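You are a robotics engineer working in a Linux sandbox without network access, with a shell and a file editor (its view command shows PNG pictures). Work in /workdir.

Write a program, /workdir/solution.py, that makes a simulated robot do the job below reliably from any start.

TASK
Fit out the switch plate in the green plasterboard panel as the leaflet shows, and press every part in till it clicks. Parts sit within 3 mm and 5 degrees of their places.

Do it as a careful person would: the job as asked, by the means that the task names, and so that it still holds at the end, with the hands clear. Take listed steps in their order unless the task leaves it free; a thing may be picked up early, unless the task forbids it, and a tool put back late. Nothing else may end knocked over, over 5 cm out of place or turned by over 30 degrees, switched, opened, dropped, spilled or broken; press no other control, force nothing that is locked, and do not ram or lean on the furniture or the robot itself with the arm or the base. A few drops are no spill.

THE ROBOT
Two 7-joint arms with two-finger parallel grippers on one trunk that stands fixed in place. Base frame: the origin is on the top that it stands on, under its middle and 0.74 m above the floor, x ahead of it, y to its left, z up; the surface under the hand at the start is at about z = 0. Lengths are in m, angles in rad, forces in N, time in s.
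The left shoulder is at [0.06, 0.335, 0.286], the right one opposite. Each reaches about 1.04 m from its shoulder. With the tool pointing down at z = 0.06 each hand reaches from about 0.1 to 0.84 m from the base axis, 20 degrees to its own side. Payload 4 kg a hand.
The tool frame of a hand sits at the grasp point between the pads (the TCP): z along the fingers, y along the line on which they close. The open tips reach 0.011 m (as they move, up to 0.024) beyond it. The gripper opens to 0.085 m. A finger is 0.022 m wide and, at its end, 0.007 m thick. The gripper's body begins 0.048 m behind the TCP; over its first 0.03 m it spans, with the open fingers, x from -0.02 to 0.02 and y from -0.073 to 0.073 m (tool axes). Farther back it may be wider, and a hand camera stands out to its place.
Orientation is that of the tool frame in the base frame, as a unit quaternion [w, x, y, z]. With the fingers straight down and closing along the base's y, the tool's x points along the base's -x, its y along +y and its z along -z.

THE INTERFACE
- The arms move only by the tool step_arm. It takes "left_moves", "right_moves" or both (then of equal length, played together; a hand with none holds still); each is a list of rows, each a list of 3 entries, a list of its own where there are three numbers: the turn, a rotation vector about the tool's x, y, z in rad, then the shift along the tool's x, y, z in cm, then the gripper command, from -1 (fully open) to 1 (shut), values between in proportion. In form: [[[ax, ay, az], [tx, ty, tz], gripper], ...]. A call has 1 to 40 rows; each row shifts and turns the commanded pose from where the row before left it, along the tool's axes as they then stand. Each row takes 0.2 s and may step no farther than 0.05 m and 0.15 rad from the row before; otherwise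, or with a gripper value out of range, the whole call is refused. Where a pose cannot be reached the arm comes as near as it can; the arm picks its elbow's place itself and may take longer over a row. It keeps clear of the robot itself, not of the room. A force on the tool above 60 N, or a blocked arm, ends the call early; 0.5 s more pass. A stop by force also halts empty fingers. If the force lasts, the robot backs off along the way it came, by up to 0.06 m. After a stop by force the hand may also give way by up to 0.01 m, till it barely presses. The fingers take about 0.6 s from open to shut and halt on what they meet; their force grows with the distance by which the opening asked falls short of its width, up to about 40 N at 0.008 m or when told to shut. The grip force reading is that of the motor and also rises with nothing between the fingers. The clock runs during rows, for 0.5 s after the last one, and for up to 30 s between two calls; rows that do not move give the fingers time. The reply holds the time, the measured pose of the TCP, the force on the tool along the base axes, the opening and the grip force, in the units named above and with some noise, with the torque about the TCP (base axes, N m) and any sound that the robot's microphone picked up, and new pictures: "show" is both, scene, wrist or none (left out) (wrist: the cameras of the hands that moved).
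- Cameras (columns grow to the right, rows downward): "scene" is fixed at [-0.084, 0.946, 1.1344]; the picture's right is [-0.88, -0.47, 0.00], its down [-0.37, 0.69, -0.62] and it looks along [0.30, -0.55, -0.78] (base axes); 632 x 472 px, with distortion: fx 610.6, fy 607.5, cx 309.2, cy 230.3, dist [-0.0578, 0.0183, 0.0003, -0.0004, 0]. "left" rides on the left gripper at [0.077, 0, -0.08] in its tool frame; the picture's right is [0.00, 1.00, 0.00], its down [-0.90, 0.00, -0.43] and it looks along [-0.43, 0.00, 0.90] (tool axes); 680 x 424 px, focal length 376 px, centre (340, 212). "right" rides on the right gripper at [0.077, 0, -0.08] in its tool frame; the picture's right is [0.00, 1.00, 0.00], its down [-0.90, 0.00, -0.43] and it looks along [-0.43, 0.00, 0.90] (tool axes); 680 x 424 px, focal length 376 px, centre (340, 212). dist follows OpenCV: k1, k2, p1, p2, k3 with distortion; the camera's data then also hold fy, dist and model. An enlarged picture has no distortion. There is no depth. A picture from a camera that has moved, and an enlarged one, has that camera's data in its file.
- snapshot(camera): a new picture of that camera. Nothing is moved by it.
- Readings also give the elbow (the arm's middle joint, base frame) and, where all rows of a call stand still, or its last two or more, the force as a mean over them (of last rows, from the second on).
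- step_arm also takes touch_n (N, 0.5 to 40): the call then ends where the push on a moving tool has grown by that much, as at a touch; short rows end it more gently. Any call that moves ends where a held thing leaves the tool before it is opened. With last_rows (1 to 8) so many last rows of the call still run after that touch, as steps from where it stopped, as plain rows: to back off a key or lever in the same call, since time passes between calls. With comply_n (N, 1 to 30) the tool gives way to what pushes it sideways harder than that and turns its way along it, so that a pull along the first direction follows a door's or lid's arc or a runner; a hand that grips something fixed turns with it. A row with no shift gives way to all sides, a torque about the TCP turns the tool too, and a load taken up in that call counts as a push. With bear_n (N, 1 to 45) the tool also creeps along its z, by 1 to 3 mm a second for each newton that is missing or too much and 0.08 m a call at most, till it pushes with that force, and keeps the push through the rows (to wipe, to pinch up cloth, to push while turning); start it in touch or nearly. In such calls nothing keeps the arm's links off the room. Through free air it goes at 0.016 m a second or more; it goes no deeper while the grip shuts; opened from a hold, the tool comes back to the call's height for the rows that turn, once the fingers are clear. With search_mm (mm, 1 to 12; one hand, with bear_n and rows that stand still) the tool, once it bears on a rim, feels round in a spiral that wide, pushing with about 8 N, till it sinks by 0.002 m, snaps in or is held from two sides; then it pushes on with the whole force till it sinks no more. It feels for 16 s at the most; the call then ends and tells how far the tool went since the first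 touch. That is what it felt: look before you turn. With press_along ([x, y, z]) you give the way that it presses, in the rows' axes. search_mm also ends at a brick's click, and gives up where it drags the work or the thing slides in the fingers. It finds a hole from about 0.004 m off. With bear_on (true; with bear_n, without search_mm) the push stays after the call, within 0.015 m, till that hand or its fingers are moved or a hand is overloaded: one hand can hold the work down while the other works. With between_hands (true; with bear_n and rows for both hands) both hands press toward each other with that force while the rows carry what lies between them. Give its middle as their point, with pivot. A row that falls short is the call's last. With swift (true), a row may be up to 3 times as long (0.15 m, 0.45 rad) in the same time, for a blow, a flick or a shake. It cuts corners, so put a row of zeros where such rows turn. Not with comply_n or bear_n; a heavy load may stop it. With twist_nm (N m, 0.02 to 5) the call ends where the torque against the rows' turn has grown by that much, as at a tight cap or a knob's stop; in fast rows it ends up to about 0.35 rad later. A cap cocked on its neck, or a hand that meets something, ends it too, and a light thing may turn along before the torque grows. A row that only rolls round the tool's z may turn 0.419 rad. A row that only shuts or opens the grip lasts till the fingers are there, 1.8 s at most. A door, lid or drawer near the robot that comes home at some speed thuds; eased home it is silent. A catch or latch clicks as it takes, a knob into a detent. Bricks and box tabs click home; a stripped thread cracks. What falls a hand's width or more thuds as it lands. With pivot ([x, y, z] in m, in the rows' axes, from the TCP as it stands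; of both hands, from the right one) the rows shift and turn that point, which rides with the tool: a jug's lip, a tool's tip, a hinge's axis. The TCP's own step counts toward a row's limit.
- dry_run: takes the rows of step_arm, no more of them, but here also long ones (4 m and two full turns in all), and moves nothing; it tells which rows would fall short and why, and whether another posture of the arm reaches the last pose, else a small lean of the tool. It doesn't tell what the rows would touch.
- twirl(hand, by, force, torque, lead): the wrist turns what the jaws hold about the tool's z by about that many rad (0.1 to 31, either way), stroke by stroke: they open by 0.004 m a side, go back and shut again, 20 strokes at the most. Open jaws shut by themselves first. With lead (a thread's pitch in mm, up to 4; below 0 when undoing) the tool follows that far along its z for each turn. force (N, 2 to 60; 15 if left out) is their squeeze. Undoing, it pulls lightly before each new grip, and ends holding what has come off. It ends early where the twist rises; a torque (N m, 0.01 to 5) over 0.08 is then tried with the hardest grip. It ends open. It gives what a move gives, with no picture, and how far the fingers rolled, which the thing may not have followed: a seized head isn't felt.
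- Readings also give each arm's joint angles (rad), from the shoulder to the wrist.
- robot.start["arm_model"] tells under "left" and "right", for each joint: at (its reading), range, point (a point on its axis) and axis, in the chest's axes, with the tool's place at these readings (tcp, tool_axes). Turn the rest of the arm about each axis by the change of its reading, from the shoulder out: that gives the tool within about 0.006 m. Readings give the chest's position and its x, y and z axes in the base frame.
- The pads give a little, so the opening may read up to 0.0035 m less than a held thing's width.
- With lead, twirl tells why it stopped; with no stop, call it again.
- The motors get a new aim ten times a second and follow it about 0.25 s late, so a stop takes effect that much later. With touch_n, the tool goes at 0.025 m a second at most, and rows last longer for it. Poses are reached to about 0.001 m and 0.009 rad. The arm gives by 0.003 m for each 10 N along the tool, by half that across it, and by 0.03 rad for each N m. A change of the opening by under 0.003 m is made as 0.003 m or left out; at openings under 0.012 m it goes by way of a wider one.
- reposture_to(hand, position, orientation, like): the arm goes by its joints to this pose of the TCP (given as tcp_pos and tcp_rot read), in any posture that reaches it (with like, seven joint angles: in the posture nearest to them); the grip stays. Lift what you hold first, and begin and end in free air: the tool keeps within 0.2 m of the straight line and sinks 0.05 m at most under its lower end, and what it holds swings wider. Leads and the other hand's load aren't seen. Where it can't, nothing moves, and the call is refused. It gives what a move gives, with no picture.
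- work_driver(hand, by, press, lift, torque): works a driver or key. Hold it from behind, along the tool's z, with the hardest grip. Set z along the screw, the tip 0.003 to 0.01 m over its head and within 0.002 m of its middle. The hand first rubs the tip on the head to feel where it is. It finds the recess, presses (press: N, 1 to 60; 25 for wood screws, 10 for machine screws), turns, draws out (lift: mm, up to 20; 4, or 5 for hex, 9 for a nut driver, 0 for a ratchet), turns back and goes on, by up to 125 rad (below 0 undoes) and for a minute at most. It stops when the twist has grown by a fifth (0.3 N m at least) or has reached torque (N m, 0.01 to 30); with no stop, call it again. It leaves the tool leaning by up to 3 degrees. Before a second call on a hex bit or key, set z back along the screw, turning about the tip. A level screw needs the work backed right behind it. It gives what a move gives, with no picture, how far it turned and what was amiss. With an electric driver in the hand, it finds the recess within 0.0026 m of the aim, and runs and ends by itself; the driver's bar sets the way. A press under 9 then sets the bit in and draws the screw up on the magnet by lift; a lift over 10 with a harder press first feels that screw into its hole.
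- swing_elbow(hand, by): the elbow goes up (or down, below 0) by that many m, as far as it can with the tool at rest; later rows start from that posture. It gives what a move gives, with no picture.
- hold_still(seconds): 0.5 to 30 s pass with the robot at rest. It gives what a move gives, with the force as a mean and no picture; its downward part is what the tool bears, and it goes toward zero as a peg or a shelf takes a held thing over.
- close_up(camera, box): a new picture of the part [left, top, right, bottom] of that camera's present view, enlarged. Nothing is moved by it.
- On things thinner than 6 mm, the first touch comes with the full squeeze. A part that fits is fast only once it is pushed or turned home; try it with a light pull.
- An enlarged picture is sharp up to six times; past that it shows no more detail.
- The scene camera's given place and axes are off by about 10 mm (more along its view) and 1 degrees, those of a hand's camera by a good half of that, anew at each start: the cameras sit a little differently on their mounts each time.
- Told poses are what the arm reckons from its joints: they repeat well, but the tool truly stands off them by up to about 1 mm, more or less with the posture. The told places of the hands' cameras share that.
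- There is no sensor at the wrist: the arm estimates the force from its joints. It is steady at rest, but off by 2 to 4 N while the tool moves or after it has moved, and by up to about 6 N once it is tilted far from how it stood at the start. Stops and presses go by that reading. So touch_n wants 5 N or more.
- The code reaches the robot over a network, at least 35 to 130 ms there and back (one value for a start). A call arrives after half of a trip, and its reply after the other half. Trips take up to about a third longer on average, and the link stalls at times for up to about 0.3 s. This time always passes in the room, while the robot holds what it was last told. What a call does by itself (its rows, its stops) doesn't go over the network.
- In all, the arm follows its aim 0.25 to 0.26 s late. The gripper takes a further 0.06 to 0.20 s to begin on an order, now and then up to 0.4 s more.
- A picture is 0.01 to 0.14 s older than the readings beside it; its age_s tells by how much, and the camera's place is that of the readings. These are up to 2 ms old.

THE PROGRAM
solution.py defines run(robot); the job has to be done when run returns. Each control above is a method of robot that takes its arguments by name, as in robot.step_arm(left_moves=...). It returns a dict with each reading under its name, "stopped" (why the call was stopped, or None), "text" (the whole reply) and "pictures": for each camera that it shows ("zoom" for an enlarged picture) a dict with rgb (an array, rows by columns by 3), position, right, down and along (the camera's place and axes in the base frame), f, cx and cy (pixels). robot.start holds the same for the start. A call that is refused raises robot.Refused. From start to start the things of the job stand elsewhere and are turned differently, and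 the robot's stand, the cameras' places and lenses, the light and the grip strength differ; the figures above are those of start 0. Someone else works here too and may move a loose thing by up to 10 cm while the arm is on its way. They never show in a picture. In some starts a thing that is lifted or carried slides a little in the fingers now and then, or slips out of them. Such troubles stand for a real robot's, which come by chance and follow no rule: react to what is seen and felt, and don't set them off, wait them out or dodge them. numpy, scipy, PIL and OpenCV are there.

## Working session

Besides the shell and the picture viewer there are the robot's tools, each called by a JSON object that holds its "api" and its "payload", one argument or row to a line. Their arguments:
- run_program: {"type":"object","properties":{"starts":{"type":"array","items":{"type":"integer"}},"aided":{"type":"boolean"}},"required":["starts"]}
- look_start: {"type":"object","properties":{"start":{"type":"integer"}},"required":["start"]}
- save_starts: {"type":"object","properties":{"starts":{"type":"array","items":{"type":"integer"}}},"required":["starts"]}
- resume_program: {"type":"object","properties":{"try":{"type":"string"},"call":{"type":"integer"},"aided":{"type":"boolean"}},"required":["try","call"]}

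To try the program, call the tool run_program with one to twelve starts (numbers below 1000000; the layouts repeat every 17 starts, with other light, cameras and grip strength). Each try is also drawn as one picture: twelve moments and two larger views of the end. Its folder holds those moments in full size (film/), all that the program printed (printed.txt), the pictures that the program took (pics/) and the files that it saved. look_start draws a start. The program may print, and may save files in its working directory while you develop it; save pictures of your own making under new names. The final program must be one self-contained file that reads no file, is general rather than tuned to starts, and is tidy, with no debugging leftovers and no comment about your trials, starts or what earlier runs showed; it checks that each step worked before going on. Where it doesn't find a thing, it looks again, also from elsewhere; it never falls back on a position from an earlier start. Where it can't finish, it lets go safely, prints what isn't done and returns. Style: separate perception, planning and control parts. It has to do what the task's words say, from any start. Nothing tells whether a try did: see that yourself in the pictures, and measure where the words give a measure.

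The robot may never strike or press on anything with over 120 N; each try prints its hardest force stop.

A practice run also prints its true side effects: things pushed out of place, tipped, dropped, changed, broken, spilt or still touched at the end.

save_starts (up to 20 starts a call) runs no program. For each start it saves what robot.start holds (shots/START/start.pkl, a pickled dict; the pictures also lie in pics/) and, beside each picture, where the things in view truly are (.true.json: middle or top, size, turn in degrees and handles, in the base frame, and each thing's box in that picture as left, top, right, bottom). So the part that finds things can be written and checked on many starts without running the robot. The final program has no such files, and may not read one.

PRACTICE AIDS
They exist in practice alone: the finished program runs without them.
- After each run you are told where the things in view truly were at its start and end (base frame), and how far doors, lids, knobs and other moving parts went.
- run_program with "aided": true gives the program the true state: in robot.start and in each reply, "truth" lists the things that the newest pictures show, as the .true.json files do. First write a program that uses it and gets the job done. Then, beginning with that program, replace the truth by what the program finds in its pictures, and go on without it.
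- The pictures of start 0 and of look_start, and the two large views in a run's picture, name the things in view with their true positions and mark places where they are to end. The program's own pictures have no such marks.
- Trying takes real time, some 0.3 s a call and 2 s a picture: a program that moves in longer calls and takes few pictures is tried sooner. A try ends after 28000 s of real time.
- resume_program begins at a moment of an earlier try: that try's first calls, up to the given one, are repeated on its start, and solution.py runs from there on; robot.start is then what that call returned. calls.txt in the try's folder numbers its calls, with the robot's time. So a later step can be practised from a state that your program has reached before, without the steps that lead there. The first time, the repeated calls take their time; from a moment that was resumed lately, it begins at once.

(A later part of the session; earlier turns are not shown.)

```bash
cd /workdir; cat src/f_looking.py; sed -n 140,230p src/c3_search.py
```

```text
# ======================================================================================
# Control: looking round
# ======================================================================================

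SURVEY_POINTS = ((0.27, 0.20), (0.52, 0.20), (0.54, 0.44), (0.27, 0.44))
FURTHER_POINTS = ((0.19, 0.05),)
PANEL_SEARCH_POINTS = ((0.35, 0.0), (0.35, 0.15), (0.35, -0.15), (0.25, 0.0), (0.48, 0.0))
CALIBRATION_VIEWS = ((-2.4, 0.45, 0.30), (-1.4, 0.1, 0.26), (-0.4, 0.45, 0.34), (0.5, 0.1, 0.26), (1.5, 0.45, 0.30),
                     (2.2, 0.1, 0.28))      # heading from the arm's own, lean and distance


class Workcell:
    """Both arms, and the scene as their cameras have shown it."""

    def __init__(self, robot):
        self.sounds = []
        self.arms = {1: Arm(robot, "left", self.sounds), -1: Arm(robot, "right", self.sounds)}
        self.scene = Scene()
        self.active = self.arms[1]
        self.record = None      # arm, panel pose and views of the plate with nothing loose on it
        self.surveys = 0

    def park(self, arm):
        place = shift(0.30, 0.58 * arm.side, 0.27) @ turn("z", 0.8 * arm.side) @ FINGERS_DOWN
        if apart(arm.aim, place)[0] > 0.02:
            arm.travel(place, self.scene.obstacles())
            arm.reposture(place)

    def use(self, side):
        """The arm of that side, once the other is out of its way."""
        self.park(self.arms[-side])
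        self.active = self.arms[side]
        return self.active

    def look_at(self, arm, point, distance, size=None, earlier=(), slant=0.0):
        """A view of a point, from another direction than the earlier views."""
        obstacles = self.scene.obstacles()
        arm.width = FULL_OPENING
        for further in (0.0, 0.05, 0.10):
            poses = plan_views(arm, point, distance + further, obstacles, [view.origin for view in earlier], slant)
            if len(poses):
                arm.travel(next((T for T in poses[:40:4] if arm.path_to(T, obstacles) is not None), poses[0]), obstacles)
                return arm.picture(point, size)
        raise Setback(f"the {arm.name} camera cannot be brought over {np.round(point, 2)}")

    def look_round(self, arm, point, distance, size=None, count=2, slant=0.4):
        views = []
        for _ in range(count):
            views.append(self.look_at(arm, point, distance, size, views, slant))
        return views

    def search_panel(self, arm, slack=ON_TABLE):
        """Look for the panel from above, from one place after another."""
        scene = self.scene
        last_seen = [] if scene.panel is None else [scene.panel[:2, 3]]
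        scene.panel = None
        for x, y in (*last_seen, *PANEL_SEARCH_POINTS):
            view = self.look_at(arm, np.array([x, y, PANEL_TOP]), 0.36)
            if not arm.calibrated:
                arm.eye.cast = colour_cast([view])
            if (T := find_panel([view], slack)) is not None:
                scene.panel = shift(*T[:2, 3], PANEL_TOP) @ turn("z", yaw_of(T))
                return
        raise Setback("the panel is not to be seen")

    def calibrate_camera(self, arm):
        """Find how the arm's camera sits on its mount, from views round the panel."""
        slack = (0.03, 0.03, 0.1, 0.05, 0.05, 0.05)
        self.search_panel(arm, slack)
        middle, views, panels = self.scene.panel[:3, 3], [], []
        ahead = np.arctan2(*(middle - shoulder_of(arm.side))[1::-1])
        for heading, lean, distance in CALIBRATION_VIEWS:
            T = aimed(turn("z", ahead + heading * arm.side) @ FINGERS_DOWN @ turn("y", lean), middle, distance)
            if reach_margin(arm.side, T) > 0.1 and clearance(arm.body(), T[None], self.scene.obstacles())[0] > 0.015:
                arm.travel(T, self.scene.obstacles())
                view = arm.picture()
                if (panel := find_panel([view], slack)) is not None:
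                    views.append(view)
                    panels.append(panel)
        if len(views) < 4:
            raise Setback(f"too few views of the panel for the {arm.name} camera")
        self.scene.panel, misfits = calibrate(arm.eye, views, panels)
        log("calibrated", arm.name, arm.eye.mount_error, np.round(misfits, 1), show(self.scene.panel))
        if misfits.max() > 8:
            arm.eye.mount_error = np.zeros(6)
            raise Setback("the panel moved while it was being measured")
        arm.calibrated = True

    def view_plate(self, arm):
        return self.look_round(arm, self.scene.panel[:3, 3], 0.29, slant=0.35)

    def survey(self):
        """Find the panel and the furniture afresh, and every loose part that is not where it was last seen."""
        scene, views = self.scene, {}
        aside = 0.04 * np.array([np.sin(2.4 * self.surveys), np.sin(1.3 * self.surveys), 0.0])
        for side in (-1, 1):
            arm = self.use(side)
            if not arm.calibrated:
                self.calibrate_camera(arm)
            TAG[0] = "survey"
            points = SURVEY_POINTS + FURTHER_POINTS * (self.surveys > 0)
            views[side] = [self.look_at(arm, np.array([x, y * side, 0.0]) + aside, 0.38) for x, y in points]
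            if not self.surveys:
                arm.eye.cast = colour_cast(views[side])
        self.search_panel(arm)
        every, hiders = views[1] + views[-1], solids_at(scene.plate(), scene.panel)
        scene.leaflet = find_leaflet(every, hiders)
        log("leaflet", show(scene.leaflet))
        scene.boards = [find_board(views[side], side, hiders) for side in views]
        self.record = self.record or (arm, scene.panel, self.view_plate(arm))
        self.surveys += 1
        self.find_parts(every, hiders + [SHAPES["leaflet"].boxes.at(scene.leaflet).corners()[0], *ROBOT_FEET.corners()])

    def find_parts(self, views, hiders):
        """Bring the list of loose parts up to date from views of the whole table."""
        scene = self.scene
        charts = {colours: overhead(views, colours, BOARD_TOP, hiders) for colours in (PALE, *PART_COLOURS.values())}
        scene.loose = [part for part in scene.loose if part.kind not in FRAMES and still_there(part.kind, part.pose, views, hiders)]
        taken = ~scene.open_table()
        for kind in FRAMES[::-1]:
            if kind in scene.missing():
                score, T = find_frame(kind, views, PALE, {BOARD_TOP: np.where(taken, 0, charts[PALE])})
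                log("frame", kind, score, show(T))
                if score > 0.33:
                    scene.loose.append(Part(kind, T))
                    taken |= cv2.dilate(footprint(SHAPES[kind], T, MAP_SIZE, MAP_LOW), np.ones((5, 5))) > 0
        spots = [(share, colours, point) for share in (0.7, 0.45) for colours, chart in charts.items()
                 for point in find_spots(np.where(taken, 0, chart), share, 0.018)]
        spots.sort(key=lambda spot: (scene.off_work(spot[2]) > 0.08, -spot[0], spot[2][1] < 0, spot[2][0]))
        scene.unknown = [point for share, _, point in spots if share > 0.5 and scene.off_work(point) < 0.08]
        for _, colours, point in spots[:40]:
            kinds = [kind for kind in SMALL_PARTS if colours_of(kind) == colours and kind in scene.to_fit()]
            if set(kinds) & set(scene.missing()) and not scene.explains(point):
                with contextlib.suppress(Setback):
                    self.identify_spot(self.use(1 if point[1] > 0 else -1), point, kinds, 2 + (self.surveys > 1))
        scene.unknown = [point for point in scene.unknown if not scene.explains(point)]
        log("surveyed; missing", scene.missing(), "unknown", np.array(scene.unknown))

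    def identify_spot(self, arm, point, kinds, count):
        """Look at an unknown thing from so many sides and, if it is one of the kinds, add it to the loose parts."""
        TAG[0] = "spot"
        views, surroundings = self.look_round(arm, point, 0.23, 0.12, count), self.scene.surroundings()
        readings = identify(guess_poses(kinds, point, views, surroundings), views, surroundings)
        log("spot", point, views[0].number, [(kind, round(score), show(T)) for kind, (score, T) in readings.items()][:1], [(kind, round(score)) for kind, (score, T) in readings.items()][1:2])
        if readings:
            self.scene.add_part(readings)

    def search_plate(self, kind):
        """Look for a part on the panel, by what has changed there since the last step was done."""
        scene = self.scene
        recorder, panel_then, earlier = self.record
        arm = self.use(recorder.side)
        self.search_panel(arm)
        TAG[0] = "changes"
        views = []
        for view in earlier:
            arm.travel(scene.panel @ inv(panel_then) @ view.tool, scene.obstacles())
            views.append(with_changes(arm.picture(), scene.panel, view, panel_then, PALE * (kind in FRAMES)))
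        if kind in FRAMES:
            charts = {height: overhead(views, ("changed",), height) for height in (0.02, 0.04, 0.06, 0.08)}
            score, T = find_frame(kind, views, ("changed",), charts, rolls=(0.0, -0.7, 0.7))
            log("frame on plate", views[0].number, score, show(T))
            if score > 0.38:
                scene.loose.append(Part(kind, T))
            return
        for point in changed_spots(views, scene.panel):
            if kind in scene.missing():
                self.identify_spot(arm, point, [kind], 3)

    def search(self, kind):
        """Make sure that the place of a part of this kind is known."""
        if self.record and kind in self.scene.missing():
            with contextlib.suppress(Setback):
                self.search_plate(kind)
        if self.scene.panel is None or kind in self.scene.missing():
            self.survey()
        if not self.scene.parts(kind):
            raise Setback(f"the {kind} is not to be seen")
        return total


class Surroundings:
    """What is known to be round a part: boxes that hide it, boxes that bear it, and the plate with its next seat."""

    def __init__(self, hiders, solid, plate, panel, seat):
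        self.hiders, self.solid = hiders, solid
        self.plate, self.panel, self.seat = plate, panel, seat

    def own_support(self, shape, T, views):
        """The edge support of a part, without those edges that the plate would show there anyway."""
        weights = []
        for view in views:
            own, old = Matches(shape, T, view, 0.5, self.hiders), Matches(self.plate, self.panel, view, 0.5)
            shared = np.zeros(own.count, bool)
            if own.count and old.count:
                between = (own.pixels[:, None] - old.pixels) * own.scale[:, None, None] / MM
                in_line = (np.abs(own.normals @ old.normals.T) > 0.95) & (np.abs(dot(between, old.normals)) < 0.8)
                shared = (in_line & (dot(between, between) < 2.5 ** 2)).any(1)
            weights += list(own.weight[~shared])
        return np.sum(weights) / (len(weights) + 3)

    def doubt(self, shape, poses):
        """What speaks against each pose because the part would float or sink into something, in units of evidence."""
        gap = clearance(shape.boxes, poses, self.solid, 0.012) / MM * (apart(poses, self.seat)[0] > 0.012)
        return np.where(gap > -10, 4 * np.maximum(np.abs(gap) - 2.5, 0), np.inf)


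def guess_poses(kinds, point, views, surroundings):
    """Kinds and rough poses, unlike each other, that fit the edges round a point."""
    charts, found = [EdgeChart(view, point) for view in views], []
    for kind in kinds:
        shape = SHAPES[kind]
        R = ORIENTATIONS[::15] if shape.round else ORIENTATIONS
        tables = [np.concatenate([chart.scores(shape, some) for some in np.array_split(R, 3)]) for chart in charts]
        likely = np.argsort(-sum(table.max(1) for table in tables))[:600]
        scores = sum(table[likely][:, chart.shift_of_offset] for table, chart in zip(tables, charts))
        poses = pose(R[likely], point + SEARCH_OFFSETS[scores.argmax(1)] - R[likely] @ shape.middle)
        scores = scores.max(1) - 1000 * np.isinf(surroundings.doubt(shape, poses))
        for rank in range(30):
            T = poses[scores.argmax()]
            found.append((rank < 3, scores.max(), kind, T))
            spun_alike = shape.round | (np.abs(poses[:, :3, 0] @ T[:3, 0]) > 0.96)
            scores[(poses[:, :3, 2] @ T[:3, 2] > 0.96) & spun_alike & (apart(poses, T)[0] < 6 * MM)] = -np.inf
    found.sort(key=lambda entry: entry[:2], reverse=True)
    return [entry[2:] for entry in found[:30 + 3 * len(kinds)]]


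def identify(guesses, views, surroundings):
    """What a thing may be, from guessed kinds and poses: evidence and pose for each kind that fits, the best first."""
    hiders, found = surroundings.hiders, []

    def try_out(kind, guess, widths):
        shape = SHAPES[kind]
        T = fit(shape, guess, views, widths, hiders=hiders)
        found.append((evidence(shape, T, views, hiders) - surroundings.doubt(shape, T[None])[0], kind, T))

    for kind, guess in guesses:
        try_out(kind, guess, COARSE[1:] + FINE[1:])
    _, kind, best = max(found, key=lambda entry: entry[0])
    for step in np.vstack([np.eye(6), -np.eye(6)]) * [0.08, 0.08, 0.04, 2 * MM, 2 * MM, 2 * MM]:
        try_out(kind, nudge(best, step), FINE)
    readings = {}
    for score, kind, T in sorted(found, key=lambda entry: -entry[0]):
        readings.setdefault(kind, (score, T))
    return {kind: (score, T) for kind, (score, T) in readings.items()
            if score > 15 and surroundings.own_support(SHAPES[kind], T, views) > 0.49 - score / 2000}


def fit_held(shape, expected, width, view):
    """Support and pose, in the tool frame, of a part between the fingers: it can slide and swing only along the pads."""
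    across = np.abs(expected[1, :3]) > 0.7
    slack = np.r_[np.where(across, 0.1, 0.02), np.where(across, 0.001, 0.003)]
    pads = shift(z=tip_reach(width) - 3 * MM)

    def best(swings, xs, zs):
        swing, x, z = grid(swings, np.array(xs) * MM, np.array(zs) * MM)
        guesses = view.tool @ pads @ shift(x, 0, z) @ turn("y", swing) @ inv(pads) @ expected
        poses = [fit(shape, guess, [view], widths, slack) for guess in guesses for widths in (FINE, COARSE + FINE)]
        return max(((evidence(shape, T, [view]), T) for T in poses), key=lambda entry: entry[0])

    score, T = best([0], [0], [0])
    doubtful = edge_support(shape, T, [view]) < 0.65
    other_score, other = best(np.arange(-3, 4) * 0.17, (-5, 0, 5), (0, 4, 8, 12)) if doubtful else best([0], [0], (4, 8))
    T = other if other_score > 1.15 * score + 5 else T
    return edge_support(shape, T, [view]), inv(view.tool) @ T
```

```bash
cd /workdir; cat src/g_job.py
```

```text
# ======================================================================================
# Control: picking, placing and pressing
# ======================================================================================

SEATING_FORCE, FIRM_FORCE, HARDEST_FORCE = 10, 30, 52
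MOST_SETBACKS = 12      # in one step


class Fitter:
    """Takes the parts one by one to their seats."""

    def __init__(self, cell):
        self.cell, self.scene = cell, cell.scene
        self.transfer = None        # the pick and place under way
        self.vain_presses = 0       # presses of the next part that gave no click
        self.unclicked = []

    def clicked(self):
        """Whether the next part has snapped in and not popped out again."""
        return self.cell.sounds[-1:] == ["snap"]

    def measure(self, arm, part):
        """Measure a loose part anew with the camera of the arm that is to take it."""
        TAG[0] = "measure"
        kind, surroundings = part.kind, self.scene.surroundings(part)
        if kind in FRAMES:
            views = self.cell.look_round(arm, part.middle(), 0.30)
            guesses = [(kind, part.pose @ turn("x", roll)) for roll in (-0.1, 0.1)]
        else:
            views = self.cell.look_round(arm, part.middle(), 0.22, 0.10)
            guesses = guess_poses([kind], part.middle(), views, surroundings)
        readings = identify([(kind, part.pose), *guesses], views, surroundings)
        if not readings:
            log("not measured", kind, views[0].number)
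            self.scene.loose.remove(part)
            raise Setback(f"the {kind} is no longer where it was")
        log("measured", kind, views[0].number, round(readings[kind][0]), show(readings[kind][1]), round(np.linalg.norm(apply(readings[kind][1], part.shape.middle) - part.middle()) / MM, 1))
        part.pose = readings[kind][1]

    def measure_held(self, arm):
        """Find how the part lies between the fingers, where it may have slid or swung."""
        held = arm.held
        TAG[0] = "held"
        view = arm.picture(apply(arm.aim @ held.pose, held.shape.middle), 2.4 * held.shape.radius + 0.01, of_held=True)
        support, T = fit_held(held.shape, held.pose, held.grip_width, view)
        change = T @ inv(held.pose)
        log("held", view.number, support, "turn", np.round(np.degrees(rotvec(change[:3, :3])), 1), "shift", np.round((T - held.pose)[:3, 3] / MM, 2))
        if support > 0.35:
            held.pose = T
        return support > 0.35

    def measure_plate(self, arm, hiders=Boxes()):
        TAG[0] = "plate"
        view, plate, panel = arm.picture(), self.scene.plate(), self.scene.panel
        T = fit(plate, panel, [view], COARSE + FINE, (1e-4, 1e-4, 1.0, 0.05, 0.05, 0.001), hiders)
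        support = edge_support(plate, T, [view], hiders)
        log("plate", view.number, support, np.round((inv(panel) @ T)[:3, 3] / MM, 2), np.degrees(wrap(yaw_of(T) - yaw_of(panel))))
        if support < 0.45:
            raise Setback("the panel is no longer where it was")
        self.scene.panel = T

    def pick(self, arm, part, transfer):
        """Grip the part and lift it clear."""
        scene, grasp, source = self.scene, transfer.grasp, transfer.source
        tool = source @ grasp.poses
        arm.width = float(grasp.openings)
        arm.travel(tool @ shift(z=-0.04), scene.obstacles())
        TAG[0] = "hover"
        view, hiders = arm.picture(part.middle(), 2.6 * min(part.shape.radius, 0.06)), scene.surroundings(part).hiders
        seen = fit(part.shape, source, [view], FINE, (0.01, 0.01, 0.01, MM, MM, 0.3 * MM), hiders)
        support = edge_support(part.shape, seen, [view], hiders)
        log("hover", view.number, support, np.round((seen - source)[:3, 3] / MM, 1), "lean", round(np.degrees(lean_of(tool))), "w", grasp.widths, grasp.rooms)
        if support < 0.4:
            scene.loose.remove(part)
            raise Setback(f"the {part.kind} is no longer where it was")
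        touched = arm.follow(line_path(arm.aim, tool, 0.01), touch_n=9)
        if touched or apart(arm.measured(), tool)[0] > MM: log("  approach", touched, (inv(tool) @ arm.measured())[:3, 3] / MM)
        if not touched and apart(arm.measured(), tool)[0] > MM:
            arm.follow(line_path(arm.aim, tool, MM), touch_n=9)
        blocked = apart(arm.measured(), tool)[0] > 2 * MM
        if not blocked:
            arm.set_width(0.0)
        rough = transfer.purpose == "free"
        if blocked or (arm.opening() < 6 * MM if rough else abs(arm.opening() - grasp.widths + 0.5 * MM) > 2.5 * MM):
            log("  failed grip", bool(blocked), arm.opening(), (inv(tool) @ arm.measured())[:3, 3] / MM)
            arm.let_go(float(grasp.openings))
            raise Setback(f"the fingers got no hold of the {part.kind}")
        scene.loose.remove(part)
        self.transfer, arm.held = transfer, Part(part.kind, inv(arm.measured()) @ source, arm.opening())
        arm.held.times_moved = part.times_moved
        arm.line(raised(arm.aim, 0.02), step=0.01)
        if not rough and not self.measure_held(arm):
            raise Setback(f"the {part.kind} lies badly in the fingers")

    def set_down(self, arm, goal):
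        """Lower the held part till it touches at the goal, and leave it there."""
        held = arm.held
        arm.travel(raised(goal, 0.02) @ inv(held.pose), self.scene.obstacles())
        seen = self.transfer.purpose != "free" and self.measure_held(arm)
        tool = goal @ inv(held.pose)
        arm.line(raised(tool, 0.006 if seen else 0.02))
        arm.feel_along(raised(tool, -0.004 - PANEL_TOP * (goal[2, 3] > PANEL_TOP)), force=5)
        log("  set down", np.round((arm.measured() - tool)[:3, 3] / MM, 1))
        part = Part(held.kind, goal)
        part.times_moved = held.times_moved + 1
        arm.let_go(float(self.transfer.grasp.openings))
        self.scene.loose.append(part)
        return part

    def line_up(self, arm, spin, aside):
        """Bring the held part close over its seat, measuring part and plate on the way down."""
        scene, held = self.scene, arm.held
        hover = hover_height(held.shape, scene.seat() @ spin, scene.obstacles())
        frame = held.kind in FRAMES
        arm.travel(raised(scene.seat() @ spin, 0.08 if frame else hover + 0.02) @ inv(held.pose), scene.obstacles())
        self.measure_plate(arm)
        arm.line(raised(scene.seat() @ spin, hover) @ inv(held.pose))
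        if not self.measure_held(arm):
            raise Setback(f"the {held.kind} lies badly in the fingers")
        if not frame:
            self.measure_plate(arm)
        for _ in range(2):
            arm.line(raised(scene.seat() @ aside @ spin, hover) @ inv(held.pose))

    def insert(self, arm, goal):
        """Put the held part on its seat, ready to be pressed home, and leave it there."""
        scene, held = self.scene, arm.held
        spin, aside, limit = inv(scene.seat()) @ goal, scene.room_beside_seat(), rest_height(held.kind)

        def height():
            return (inv(scene.seat()) @ arm.measured() @ held.pose)[2, 3]

        for _ in range(3):
            self.line_up(arm, spin, aside)
            tool, beside = (scene.seat() @ offset @ spin @ inv(held.pose) for offset in (np.eye(4), aside))
            arm.feel_along(raised(beside, 0.007), raised(tool, 0.007), raised(tool, -0.002))
            log("  touch", np.round((inv(scene.seat()) @ arm.measured() @ held.pose)[:3, 3] / MM, 2), arm.load())
            arm.push(SEATING_FORCE, tool[2, 3] - MM)
            log("  pushed", np.round((inv(scene.seat()) @ arm.measured() @ held.pose)[:3, 3] / MM, 2), arm.load())
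            if height() > limit and not self.clicked():
                arm.feel_for_hole()
                log("  SEARCHED", np.round((inv(scene.seat()) @ arm.measured() @ held.pose)[:3, 3] / MM, 2), arm.load(), arm.reply["text"][:200])
            if height() < limit + 2.5 * MM or self.clicked():
                part = Part(held.kind, raised(scene.seat() @ spin, max(height(), 0)))
                scene.loose.append(part)
                arm.let_go(held.grip_width + 6 * MM)
                return part
            arm.ease()
            arm.line(raised(arm.aim, 0.02), step=0.01)
            self.measure_held(arm)
        raise Setback(f"the {held.kind} does not go into its seat")

    def press(self, part):
        """Press the part home with the fingertips, till it clicks."""
        scene, sounds = self.scene, self.cell.sounds
        side, contact = plan_press(scene, self.cell.active.side, self.cell.active.aim)
        arm = self.cell.use(side)
        arm.width = PRESS_OPENINGS.get(part.kind, 0.0)
        arm.travel(raised(scene.seat() @ contact, 0.035), scene.obstacles())
        self.measure_plate(arm, part.boxes())
        tool, heard = scene.seat() @ contact, len(sounds)
        arm.line(raised(tool, 0.03))
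        arm.feel_along(raised(tool, 0.008), raised(tool, -0.004))
        proud = arm.measured()[2, 3] - tool[2, 3]
        in_place = -2.5 * MM < proud < rest_height(part.kind) + 4.5 * MM
        if in_place:
            arm.push(FIRM_FORCE if self.clicked() else HARDEST_FORCE, tool[2, 3] - 3 * MM, lambda: len(sounds) > heard and self.clicked())
        log("  press", arm.name, "from", round(proud / MM, 1), "to", round((arm.measured() - tool)[2, 3] / MM, 1), "load", round(arm.load()), sounds)
        arm.ease()
        arm.line(raised(tool, 0.035), step=0.015)
        if not in_place:
            part.misplaced = True
            raise Setback(f"the {part.kind} does not lie right on its seat")

    def confirm(self, part):
        """See that the part sits in its place, and count its step as done."""
        scene, arm = self.scene, self.cell.active
        TAG[0] = "check"
        views, plate = self.cell.view_plate(arm), scene.plate()
        scene.panel = fit(plate, scene.panel, views, COARSE + FINE, ON_TABLE, part.boxes())
        seat, hiders = scene.seat(), plate.boxes.at(scene.panel)
        T = fit(part.shape, seat, views, COARSE[2:] + FINE, (0.03, 0.03, 0.05, 0.01, 0.01, 0.002), hiders)
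        support = edge_support(part.shape, T, views, hiders)
        log("CHECK", part.kind, views[0].number, support, show(inv(seat) @ T))
        if support < 0.3 or apart(T, seat)[0] > 3 * MM:
            raise Setback(f"the {part.kind} is not seen in its place")
        if not self.clicked():
            self.unclicked.append(part.kind)
        scene.loose.remove(part)
        scene.steps_done += 1
        scene.failed_grips, self.vain_presses = [], 0
        self.cell.sounds.clear()
        self.cell.record = (arm, scene.panel, views)

    def bring_to_seat(self, part):
        """Carry the part to its seat, regripping it on the table as often as that takes."""
        scene = self.scene
        for _ in range(7):
            on_panel = part.middle()[2] > PANEL_TOP - 0.015
            arm = self.cell.active if on_panel else self.cell.use(self.next_move(part).side)
            self.measure(arm, part)
            if scene.on_seat(part) and (self.clicked() or part.kind in NARROW_MODULES or not part.misplaced):
                return part
            transfer = self.next_move(part)
            arm = self.cell.use(transfer.side)
            log("plan", arm.name, transfer.purpose, transfer.cost, show(transfer.goal))
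            try:
                self.pick(arm, part, transfer)
                if transfer.purpose == "seat":
                    return self.insert(arm, transfer.goal)
                part = self.set_down(arm, transfer.goal)
            except Setback:
                scene.failed_grips.append(transfer.source @ transfer.grasp.poses)
                raise
        raise Setback(f"the {part.kind} cannot be brought into a pose for fitting")

    def next_move(self, part):
        transfer = plan_next_move(self.scene, part)
        if transfer is None:
            self.scene.loose.remove(part)
            raise Setback(f"no way to take the {part.kind}")
        return transfer

    def fit_next(self):
        """Do the next step of the leaflet."""
        scene = self.scene
        kind = scene.to_fit()[0]
        log("==== STEP", scene.steps_done, kind, self.cell.active.reply["time_s"])
        self.cell.search(kind)
        part = min(scene.parts(kind), key=lambda part: (part.middle()[2] < PANEL_TOP - 0.015, tilt_of(part.pose)))
        part = self.bring_to_seat(part)
        self.press(part)
        if not self.clicked():
            self.vain_presses += 1
            if self.vain_presses < 4:
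                part.misplaced = self.vain_presses > 1
                scene.try_twin_seat()
                raise Setback(f"the {kind} did not click")
        self.confirm(part)

    def free_hands(self):
        """Put back what a hand still holds, and bring both hands up."""
        for arm in self.cell.arms.values():
            if arm.held:
                arm.rise(min(arm.aim[2, 3] + 0.02, 0.2))
                self.set_down(arm, self.transfer.source)
            arm.rise(0.15)

    def recover(self, setbacks):
        """Get ready for another attempt; the more setbacks there were, the more is looked at again."""
        self.free_hands()
        if self.cell.surveys == 0 or setbacks % 4 == 0:
            self.scene.loose = [part for part in self.scene.loose if part.kind != self.scene.to_fit()[0]]
            self.cell.survey()
        else:
            self.cell.search_panel(self.cell.active)

    def withdraw(self):
        """Leave the work with both hands empty and clear of it."""
        with contextlib.suppress(Setback):
            self.free_hands()
        for arm in self.cell.arms.values():
            with contextlib.suppress(Setback):
                if arm.held:
                    arm.feel_along(raised(arm.aim, -arm.aim[2, 3]))
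                    arm.let_go(arm.opening() + 0.01)
                arm.width = FULL_OPENING
                self.cell.park(arm)


def run(robot):
    fitter = Fitter(Workcell(robot))
    scene, setbacks = fitter.scene, 0
    while scene.to_fit() and setbacks < MOST_SETBACKS:
        try:
            if setbacks:
                fitter.recover(setbacks)
            fitter.fit_next()
            setbacks = 0
        except (Setback, ValueError) as setback:
            setbacks += 1
            print(f"Setback: {setback}.")
            if not isinstance(setback, Setback): import traceback; log(traceback.format_exc())
            log("SETBACK", setback, fitter.cell.active.reply["time_s"], show(fitter.cell.active.aim))
    fitter.withdraw()
    if fitter.unclicked:
        print("In place, but no click was heard:", ", ".join(fitter.unclicked))
    print("Not fitted: " + ", ".join(scene.to_fit()) if scene.to_fit() else "All parts are fitted.")
```

```bash
cd /workdir; cat src/e_control.py; cat src/dev.py dv.py
```

```text
# ======================================================================================
# Control: one arm
# ======================================================================================

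GIVE = 0.3 * MM     # how far the arm yields for each newton on the tool


class Setback(Exception):
    """A step did not go as planned; the caller looks again and retries."""


class Arm:
    """Moves one hand and takes its pictures. It keeps track of the pose that it has commanded."""

    def __init__(self, robot, name, sounds):
        self.robot, self.name, self.sounds = robot, name, sounds
        self.side = 1 if name == "left" else -1
        self.reply = robot.start
        self.aim = self.measured()
        self.width = FULL_OPENING
        self.eye = Eye()
        self.calibrated = False
        self.held = None        # the part in the fingers, with its pose in the tool frame
        self.idle_force = 0.0

    def read(self, key):
        return np.array(self.reply[f"{self.name}_{key}"])

    def measured(self):
        return pose(Rotation.from_quat(np.roll(self.read("tcp_rot"), -1)).as_matrix(), self.read("tcp_pos"))

    def opening(self):
        return float(self.read("opening"))

    def body(self):
        if self.held:
            return hand_boxes(self.opening()) + self.held.boxes()
        return hand_boxes(*sorted((self.opening(), self.width)))

    def _call(self, control, **arguments):
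        try:
            reply = getattr(self.robot, control)(**arguments)
        except self.robot.Refused as refusal:
            raise Setback(f"{control} was refused: {refusal}") from None
        self.sounds += re.findall("snap|pop", str(reply.get("heard")))
        return reply

    def _mind_hold(self):
        if self.held and ("left the tool" in str(self.reply["stopped"]) or self.opening() < self.held.grip_width - 5 * MM):
            kind, self.held = self.held.kind, None
            raise Setback(f"the {kind} slipped out of the fingers")

    def _rows(self, path):
        steps = inv(np.concatenate([[self.aim], path[:-1]])) @ path
        grip = float(np.clip(1 - 2 * self.width / FULL_OPENING, -1, 1))
        return [[rotvec(T[:3, :3]).tolist(), (100 * T[:3, 3]).tolist(), grip] for T in steps]

    def follow(self, path, loaded=False, **options):
        """Play a path; loaded says that it ends pressing on something. Returns why it was stopped, or None."""
        while len(path):
            piece, path = path[:40], path[40:]
            self.reply = self._call("step_arm", **{f"{self.name}_moves": self._rows(piece)}, **options)
            stopped, measured = self.reply["stopped"], self.measured()
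            distance, angle = apart(measured, piece[-1])
            if "bear_n" in options:
                self.aim = raised(measured, -GIVE * max(self.load(), 0))
            elif loaded and not stopped:
                self.aim = piece[-1]
            elif stopped or distance > 2.5 * MM or angle > 0.03:
                self.aim = measured
            else:
                error = inv(piece[-1]) @ measured
                self.aim = nudge(piece[-1], 0.25 * np.r_[rotvec(error[:3, :3]), error[:3, 3]])
            self._mind_hold()
            if stopped and "left the tool" in stopped:
                path = refined(self.aim, np.concatenate([piece[np.argmin(apart(piece, measured)[0]):], path]))
            elif stopped:
                return stopped
        return None

    def run_path(self, path):
        """Play a path through free air and make sure that the hand got to its end."""
        stopped = self.follow(np.concatenate([path, path[-1:]]))
        distance, angle = apart(self.measured(), path[-1])
        if stopped or distance > 4 * MM or angle > 0.04:
            raise Setback(f"the {self.name} hand did not arrive ({stopped or 'it fell short'})")

    def line(self, goal, step=0.04):
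        self.run_path(line_path(self.aim, goal, step))

    def set_width(self, width):
        self.width = min(width, FULL_OPENING)
        self.follow(np.array([self.aim]))

    def load(self):
        """The upward force on the tool, beyond what was read before the last approach."""
        return self.read("ft_force")[2] - self.idle_force

    def feel_along(self, *stations, force=6):
        """Go slowly through the stations till something is touched. Returns whether it was."""
        self.idle_force = np.clip(self.read("ft_force")[2], -3, 3)
        starts = [self.aim, *stations[:-1]]
        legs = [line_path(A, B, MM if B is stations[-1] else 4 * MM) for A, B in zip(starts, stations)]
        return self.follow(np.concatenate(legs), touch_n=force) is not None

    def push(self, force, floor, enough=lambda: False):
        """Press straight down with growing force, but not so far that the TCP sinks under the floor."""
        for _ in range(16):
            missing = force - self.load()
            if missing < 1.5 or self.measured()[2, 3] < floor or enough():
                break
            if self.follow(np.array([raised(self.aim, -min(missing * GIVE, 3 * MM))] * 3), loaded=True):
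                break

    def ease(self):
        """Take the load off the tool without pulling at what it holds."""
        self.follow(line_path(self.aim, raised(self.measured(), -0.5 * MM), 3 * MM))

    def feel_for_hole(self):
        down = self.aim[:3, :3].T @ -UP
        self.follow(np.array([self.aim] * 5), bear_n=10, search_mm=3, press_along=down.tolist())

    def let_go(self, width):
        """Open the fingers that wide and draw them back."""
        self.ease()
        self.held = None
        self.set_width(width)
        self.line(self.aim @ shift(z=-0.035), step=0.015)

    def rise(self, height):
        """Go straight up to that height, or as far as the arm reaches."""
        self.follow(line_path(self.aim, raised(self.aim, max(height - self.aim[2, 3], 0))))

    def reposture(self, T):
        """Go to a pose by the joints, into the posture with the elbow up."""
        orientation = np.roll(Rotation.from_matrix(T[:3, :3]).as_quat(), 1)
        self.reply = self._call("reposture_to", hand=self.name, position=T[:3, 3].tolist(), orientation=orientation.tolist(),
                                like=posture(self.side, T).tolist())
        self.aim = self.measured()
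        self._mind_hold()

    def path_to(self, goal, obstacles):
        return plan_path(self.side, self.aim, self.read("joint angles")[6], goal, self.body(), obstacles)

    def _in_reach(self, path):
        rows = self._rows(path[:40])
        return "fall short" not in self._call("dry_run", **{f"{self.name}_moves": rows})["text"]

    def travel(self, goal, obstacles):
        """Go to a pose over the obstacles, with whatever the hand carries."""
        path = self.path_to(goal, obstacles)
        wound_up = abs(self.read("joint angles")[0]) > 2.1
        if path is None or wound_up or not self._in_reach(path):
            log("  reposture", self.name, path is None, self.read("joint angles"))
            self.rise(0.24)
            self.reposture(shift(0.40, 0.25 * self.side, 0.28) @ FINGERS_DOWN)
            path = self.path_to(goal, obstacles)
            if path is None:
                raise Setback(f"no path for the {self.name} hand")
        self.run_path(path)

    def picture(self, point=None, size=None, of_held=False):
        """A view from the hand's camera; with a size, enlarged to show that much around the point."""
        if size is None:
            picture = self._call("snapshot", camera=self.name)["pictures"][self.name]
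        else:
            x, y, depth = apply(inv(nudge(self.aim @ CAMERA_MOUNT, self.eye.mount_error)), point)
            centre = np.array(PICTURE_SIZE) / 2
            half = centre * np.clip(FOCAL_LENGTH * size / depth / PICTURE_SIZE[1], 1 / 6, 0.995)
            middle = np.clip(centre + FOCAL_LENGTH * np.array([x, y]) / depth, half, 2 * centre - half)
            box = [int(v) for v in (*(middle - half), *(middle + half))]
            picture = self._call("close_up", camera=self.name, box=box)["pictures"]["zoom"]
        hiders = finger_boxes(self.opening() + 5 * MM * of_held, grow=1.0)
        if self.held and not of_held:
            hiders += self.held.boxes()
        return keep(View(picture, hiders, self.eye), picture, self)


import pickle, time, os
_N = [0]
def log(*a):
    print(*[np.round(x, 4).tolist() if isinstance(x, np.ndarray) else round(float(x), 4) if isinstance(x, (float, np.floating)) else x for x in a], file=open('log.txt','a'))
def keep(view, picture, arm):
    _N[0] += 1
    d = {k: v for k, v in picture.items() if k != 'rgb'}
    d.update(aim=arm.aim, hand=arm.name, opening=arm.opening(), mount_error=arm.eye.mount_error, cast=arm.eye.cast, tag=TAG[0],
             reading={k: v for k, v in arm.reply.items() if k not in ('pictures', 'text', 'arm_model', 'truth')}, truth=TRUTH[0],
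             png=cv2.imencode('.png', picture['rgb'][:, :, ::-1])[1].tobytes())
    view.number = _N[0]
    pickle.dump(d, open(f'p{_N[0]:03d}.pkl', 'wb'))
    return view
TAG = ['']
def show(T):
    return f'p{np.round(T[:3,3]/MM,1)} yaw {np.degrees(yaw_of(T)):.1f} z{np.round(np.degrees(T[:2,2]),1)}{T[2,2]:+.2f}'
_es = edge_support
def edge_support(shape, T, views, hiders=Boxes(), **k):
    for v in views:
        if hasattr(v, 'number') and not v.outline_only:
            im = np.clip(v.image[:, :, ::-1], 0, 255).astype(np.uint8).copy(); m = Matches(shape, T, v, 0.5, hiders)
            if m.count:
                for u, w in zip(m.pixels, m.weight): cv2.circle(im, tuple(int(x) for x in u * 16), 16, (0, 255, 0) if w > 0.3 else (255, 0, 255), -1, cv2.LINE_AA, 4)
            cv2.imwrite(f'o{v.number:03d}.jpg', im)
    return _es(shape, T, views, hiders, **k)
CALLS = [0]; TRUTH = [None]
RESUME = None
class _Counted:
    def __init__(self, robot): self._r = robot; self.start = robot.start; self.Refused = robot.Refused
    def __getattr__(self, name):
        f = getattr(self._r, name)
        def g(**k):
            CALLS[0] += 1
            r = f(**k); TRUTH[0] = r.get('truth') or TRUTH[0]
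            if r.get('stopped') and 'changed by' not in r['stopped'] or r.get('heard'): log('    call', CALLS[0], name, r.get('time_s'), (r.get('stopped') or '')[:70], r.get('heard') or '')
            return r
        return g
def _state(cell):
    s = cell.scene
    return dict(call=CALLS[0], eyes={k: (a.eye.mount_error, a.eye.cast, a.calibrated, a.width) for k, a in cell.arms.items()}, panel=s.panel, leaflet=s.leaflet, boards=s.boards,
                loose=[(p.kind, p.pose, p.times_moved) for p in s.loose], unknown=s.unknown, steps=s.steps_done, order=s.steps, active=cell.active.side)
_fn = Fitter.fit_next
def _fit_next(self, *a, **k):
    global RESUME
    cell, s = self.cell, self.scene
    if RESUME is not None:
        st, RESUME = pickle.loads(RESUME), None
        CALLS[0] = st['call']
        for j, arm in cell.arms.items(): arm.eye.mount_error, arm.eye.cast, arm.calibrated, arm.width = st['eyes'][j]
        s.panel, s.leaflet, s.boards, s.unknown, s.steps_done = st['panel'], st['leaflet'], st['boards'], st['unknown'], st['steps']
        s.steps = st.get('order', s.steps); s.loose = [Part(kind, T) for kind, T, _ in st['loose']]; cell.surveys = 1
        arm = cell.use(st.get('active', 1)); cell.record = (arm, s.panel, cell.view_plate(arm))
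    elif cell.surveys:
        pickle.dump(_state(cell), open(f'state{s.steps_done:02d}_{CALLS[0]:04d}.pk', 'wb'))
    return _fn(self, *a, **k)
Fitter.fit_next = _fit_next
_run = run
def run(robot):
    t = time.process_time()
    try: _run(_Counted(robot))
    except Exception:
        import traceback; log(traceback.format_exc()); raise
    log('cpu', time.process_time() - t, 'calls', CALLS[0], 'pictures', _N[0])
import pickle,glob,cv2,numpy as np,os
from mont import mont
def loadp(f):
    d=pickle.load(open(f,'rb')); d['rgb']=cv2.imdecode(np.frombuffer(d.pop('png'),np.uint8),1)[:,:,::-1].copy(); d['file']=f; return d
def pics(run,tag=None,hand=None):
    out=[]
    for f in sorted(glob.glob(run+'/p*.pkl')):
        d=pickle.load(open(f,'rb'))
        if (tag is None or d['tag']==tag) and (hand is None or d['hand']==hand): out.append(loadp(f))
    return out
def bgr(d,label=None):
    im=d['rgb'][:,:,::-1].copy()
    if label: cv2.putText(im,str(label),(5,22),0,0.8,(0,255,255),2)
    return im
GATHER=sorted(glob.glob('/workdir/runs/01[23]_start*'),key=lambda r:int(r.split('start')[1]))
def num(r): return int(r.split('start')[1].strip('/'))
def truth(r): return pickle.load(open(r+'/truth.pk','rb'))
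def draw(S,shape,T,view,im=None,col=(0,255,0),hiders=None,r=1.0):
    im=np.clip(view.image[:,:,::-1],0,255).astype(np.uint8).copy() if im is None else im
    m=S.Matches(shape,T,view,0.5,hiders or S.Boxes())
    if m.count:
        for u,w in zip(m.pixels,m.weight): cv2.circle(im,(int(round(u[0]*16)),int(round(u[1]*16))),int(14*r),col if w>0.3 else (255,0,255),-1,cv2.LINE_AA,4)
    return im
np.set_printoptions(suppress=True,linewidth=200)
def eyes(S,r):
    CAL=pickle.load(open('/workdir/cal.pk','rb')); out={}
    for h in ('left','right'):
        if (num(r),h) in CAL:
            e=S.Eye(); e.mount_error,e.cast,e.panel=CAL[num(r),h]; out[h]=e
    return out
def view_of(S,d,eye=None):
    if isinstance(d,str): d=loadp(d)
    if eye is None: eye=S.Eye(); eye.mount_error,eye.cast=d['mount_error'],d['cast']
    return S.View(d,S.finger_boxes(d['opening'],grow=1.0),eye)
def V(S,run,*ns): return [view_of(S,f'/workdir/runs/{run}/p{n:03d}.pkl') for n in ns]
def scene_of(S,run,step,k=0):
    st=pickle.load(open(sorted(glob.glob(f'/workdir/runs/{run}/state{step:02d}_*.pk'))[k],'rb')); s=S.Scene()
    s.panel,s.leaflet,s.boards,s.unknown,s.steps_done=st['panel'],st['leaflet'],st['boards'],st['unknown'],st['steps']
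    s.steps=st.get('order',s.steps); s.loose=[S.Part(kind,T) for kind,T,_ in st['loose']]; return s
```

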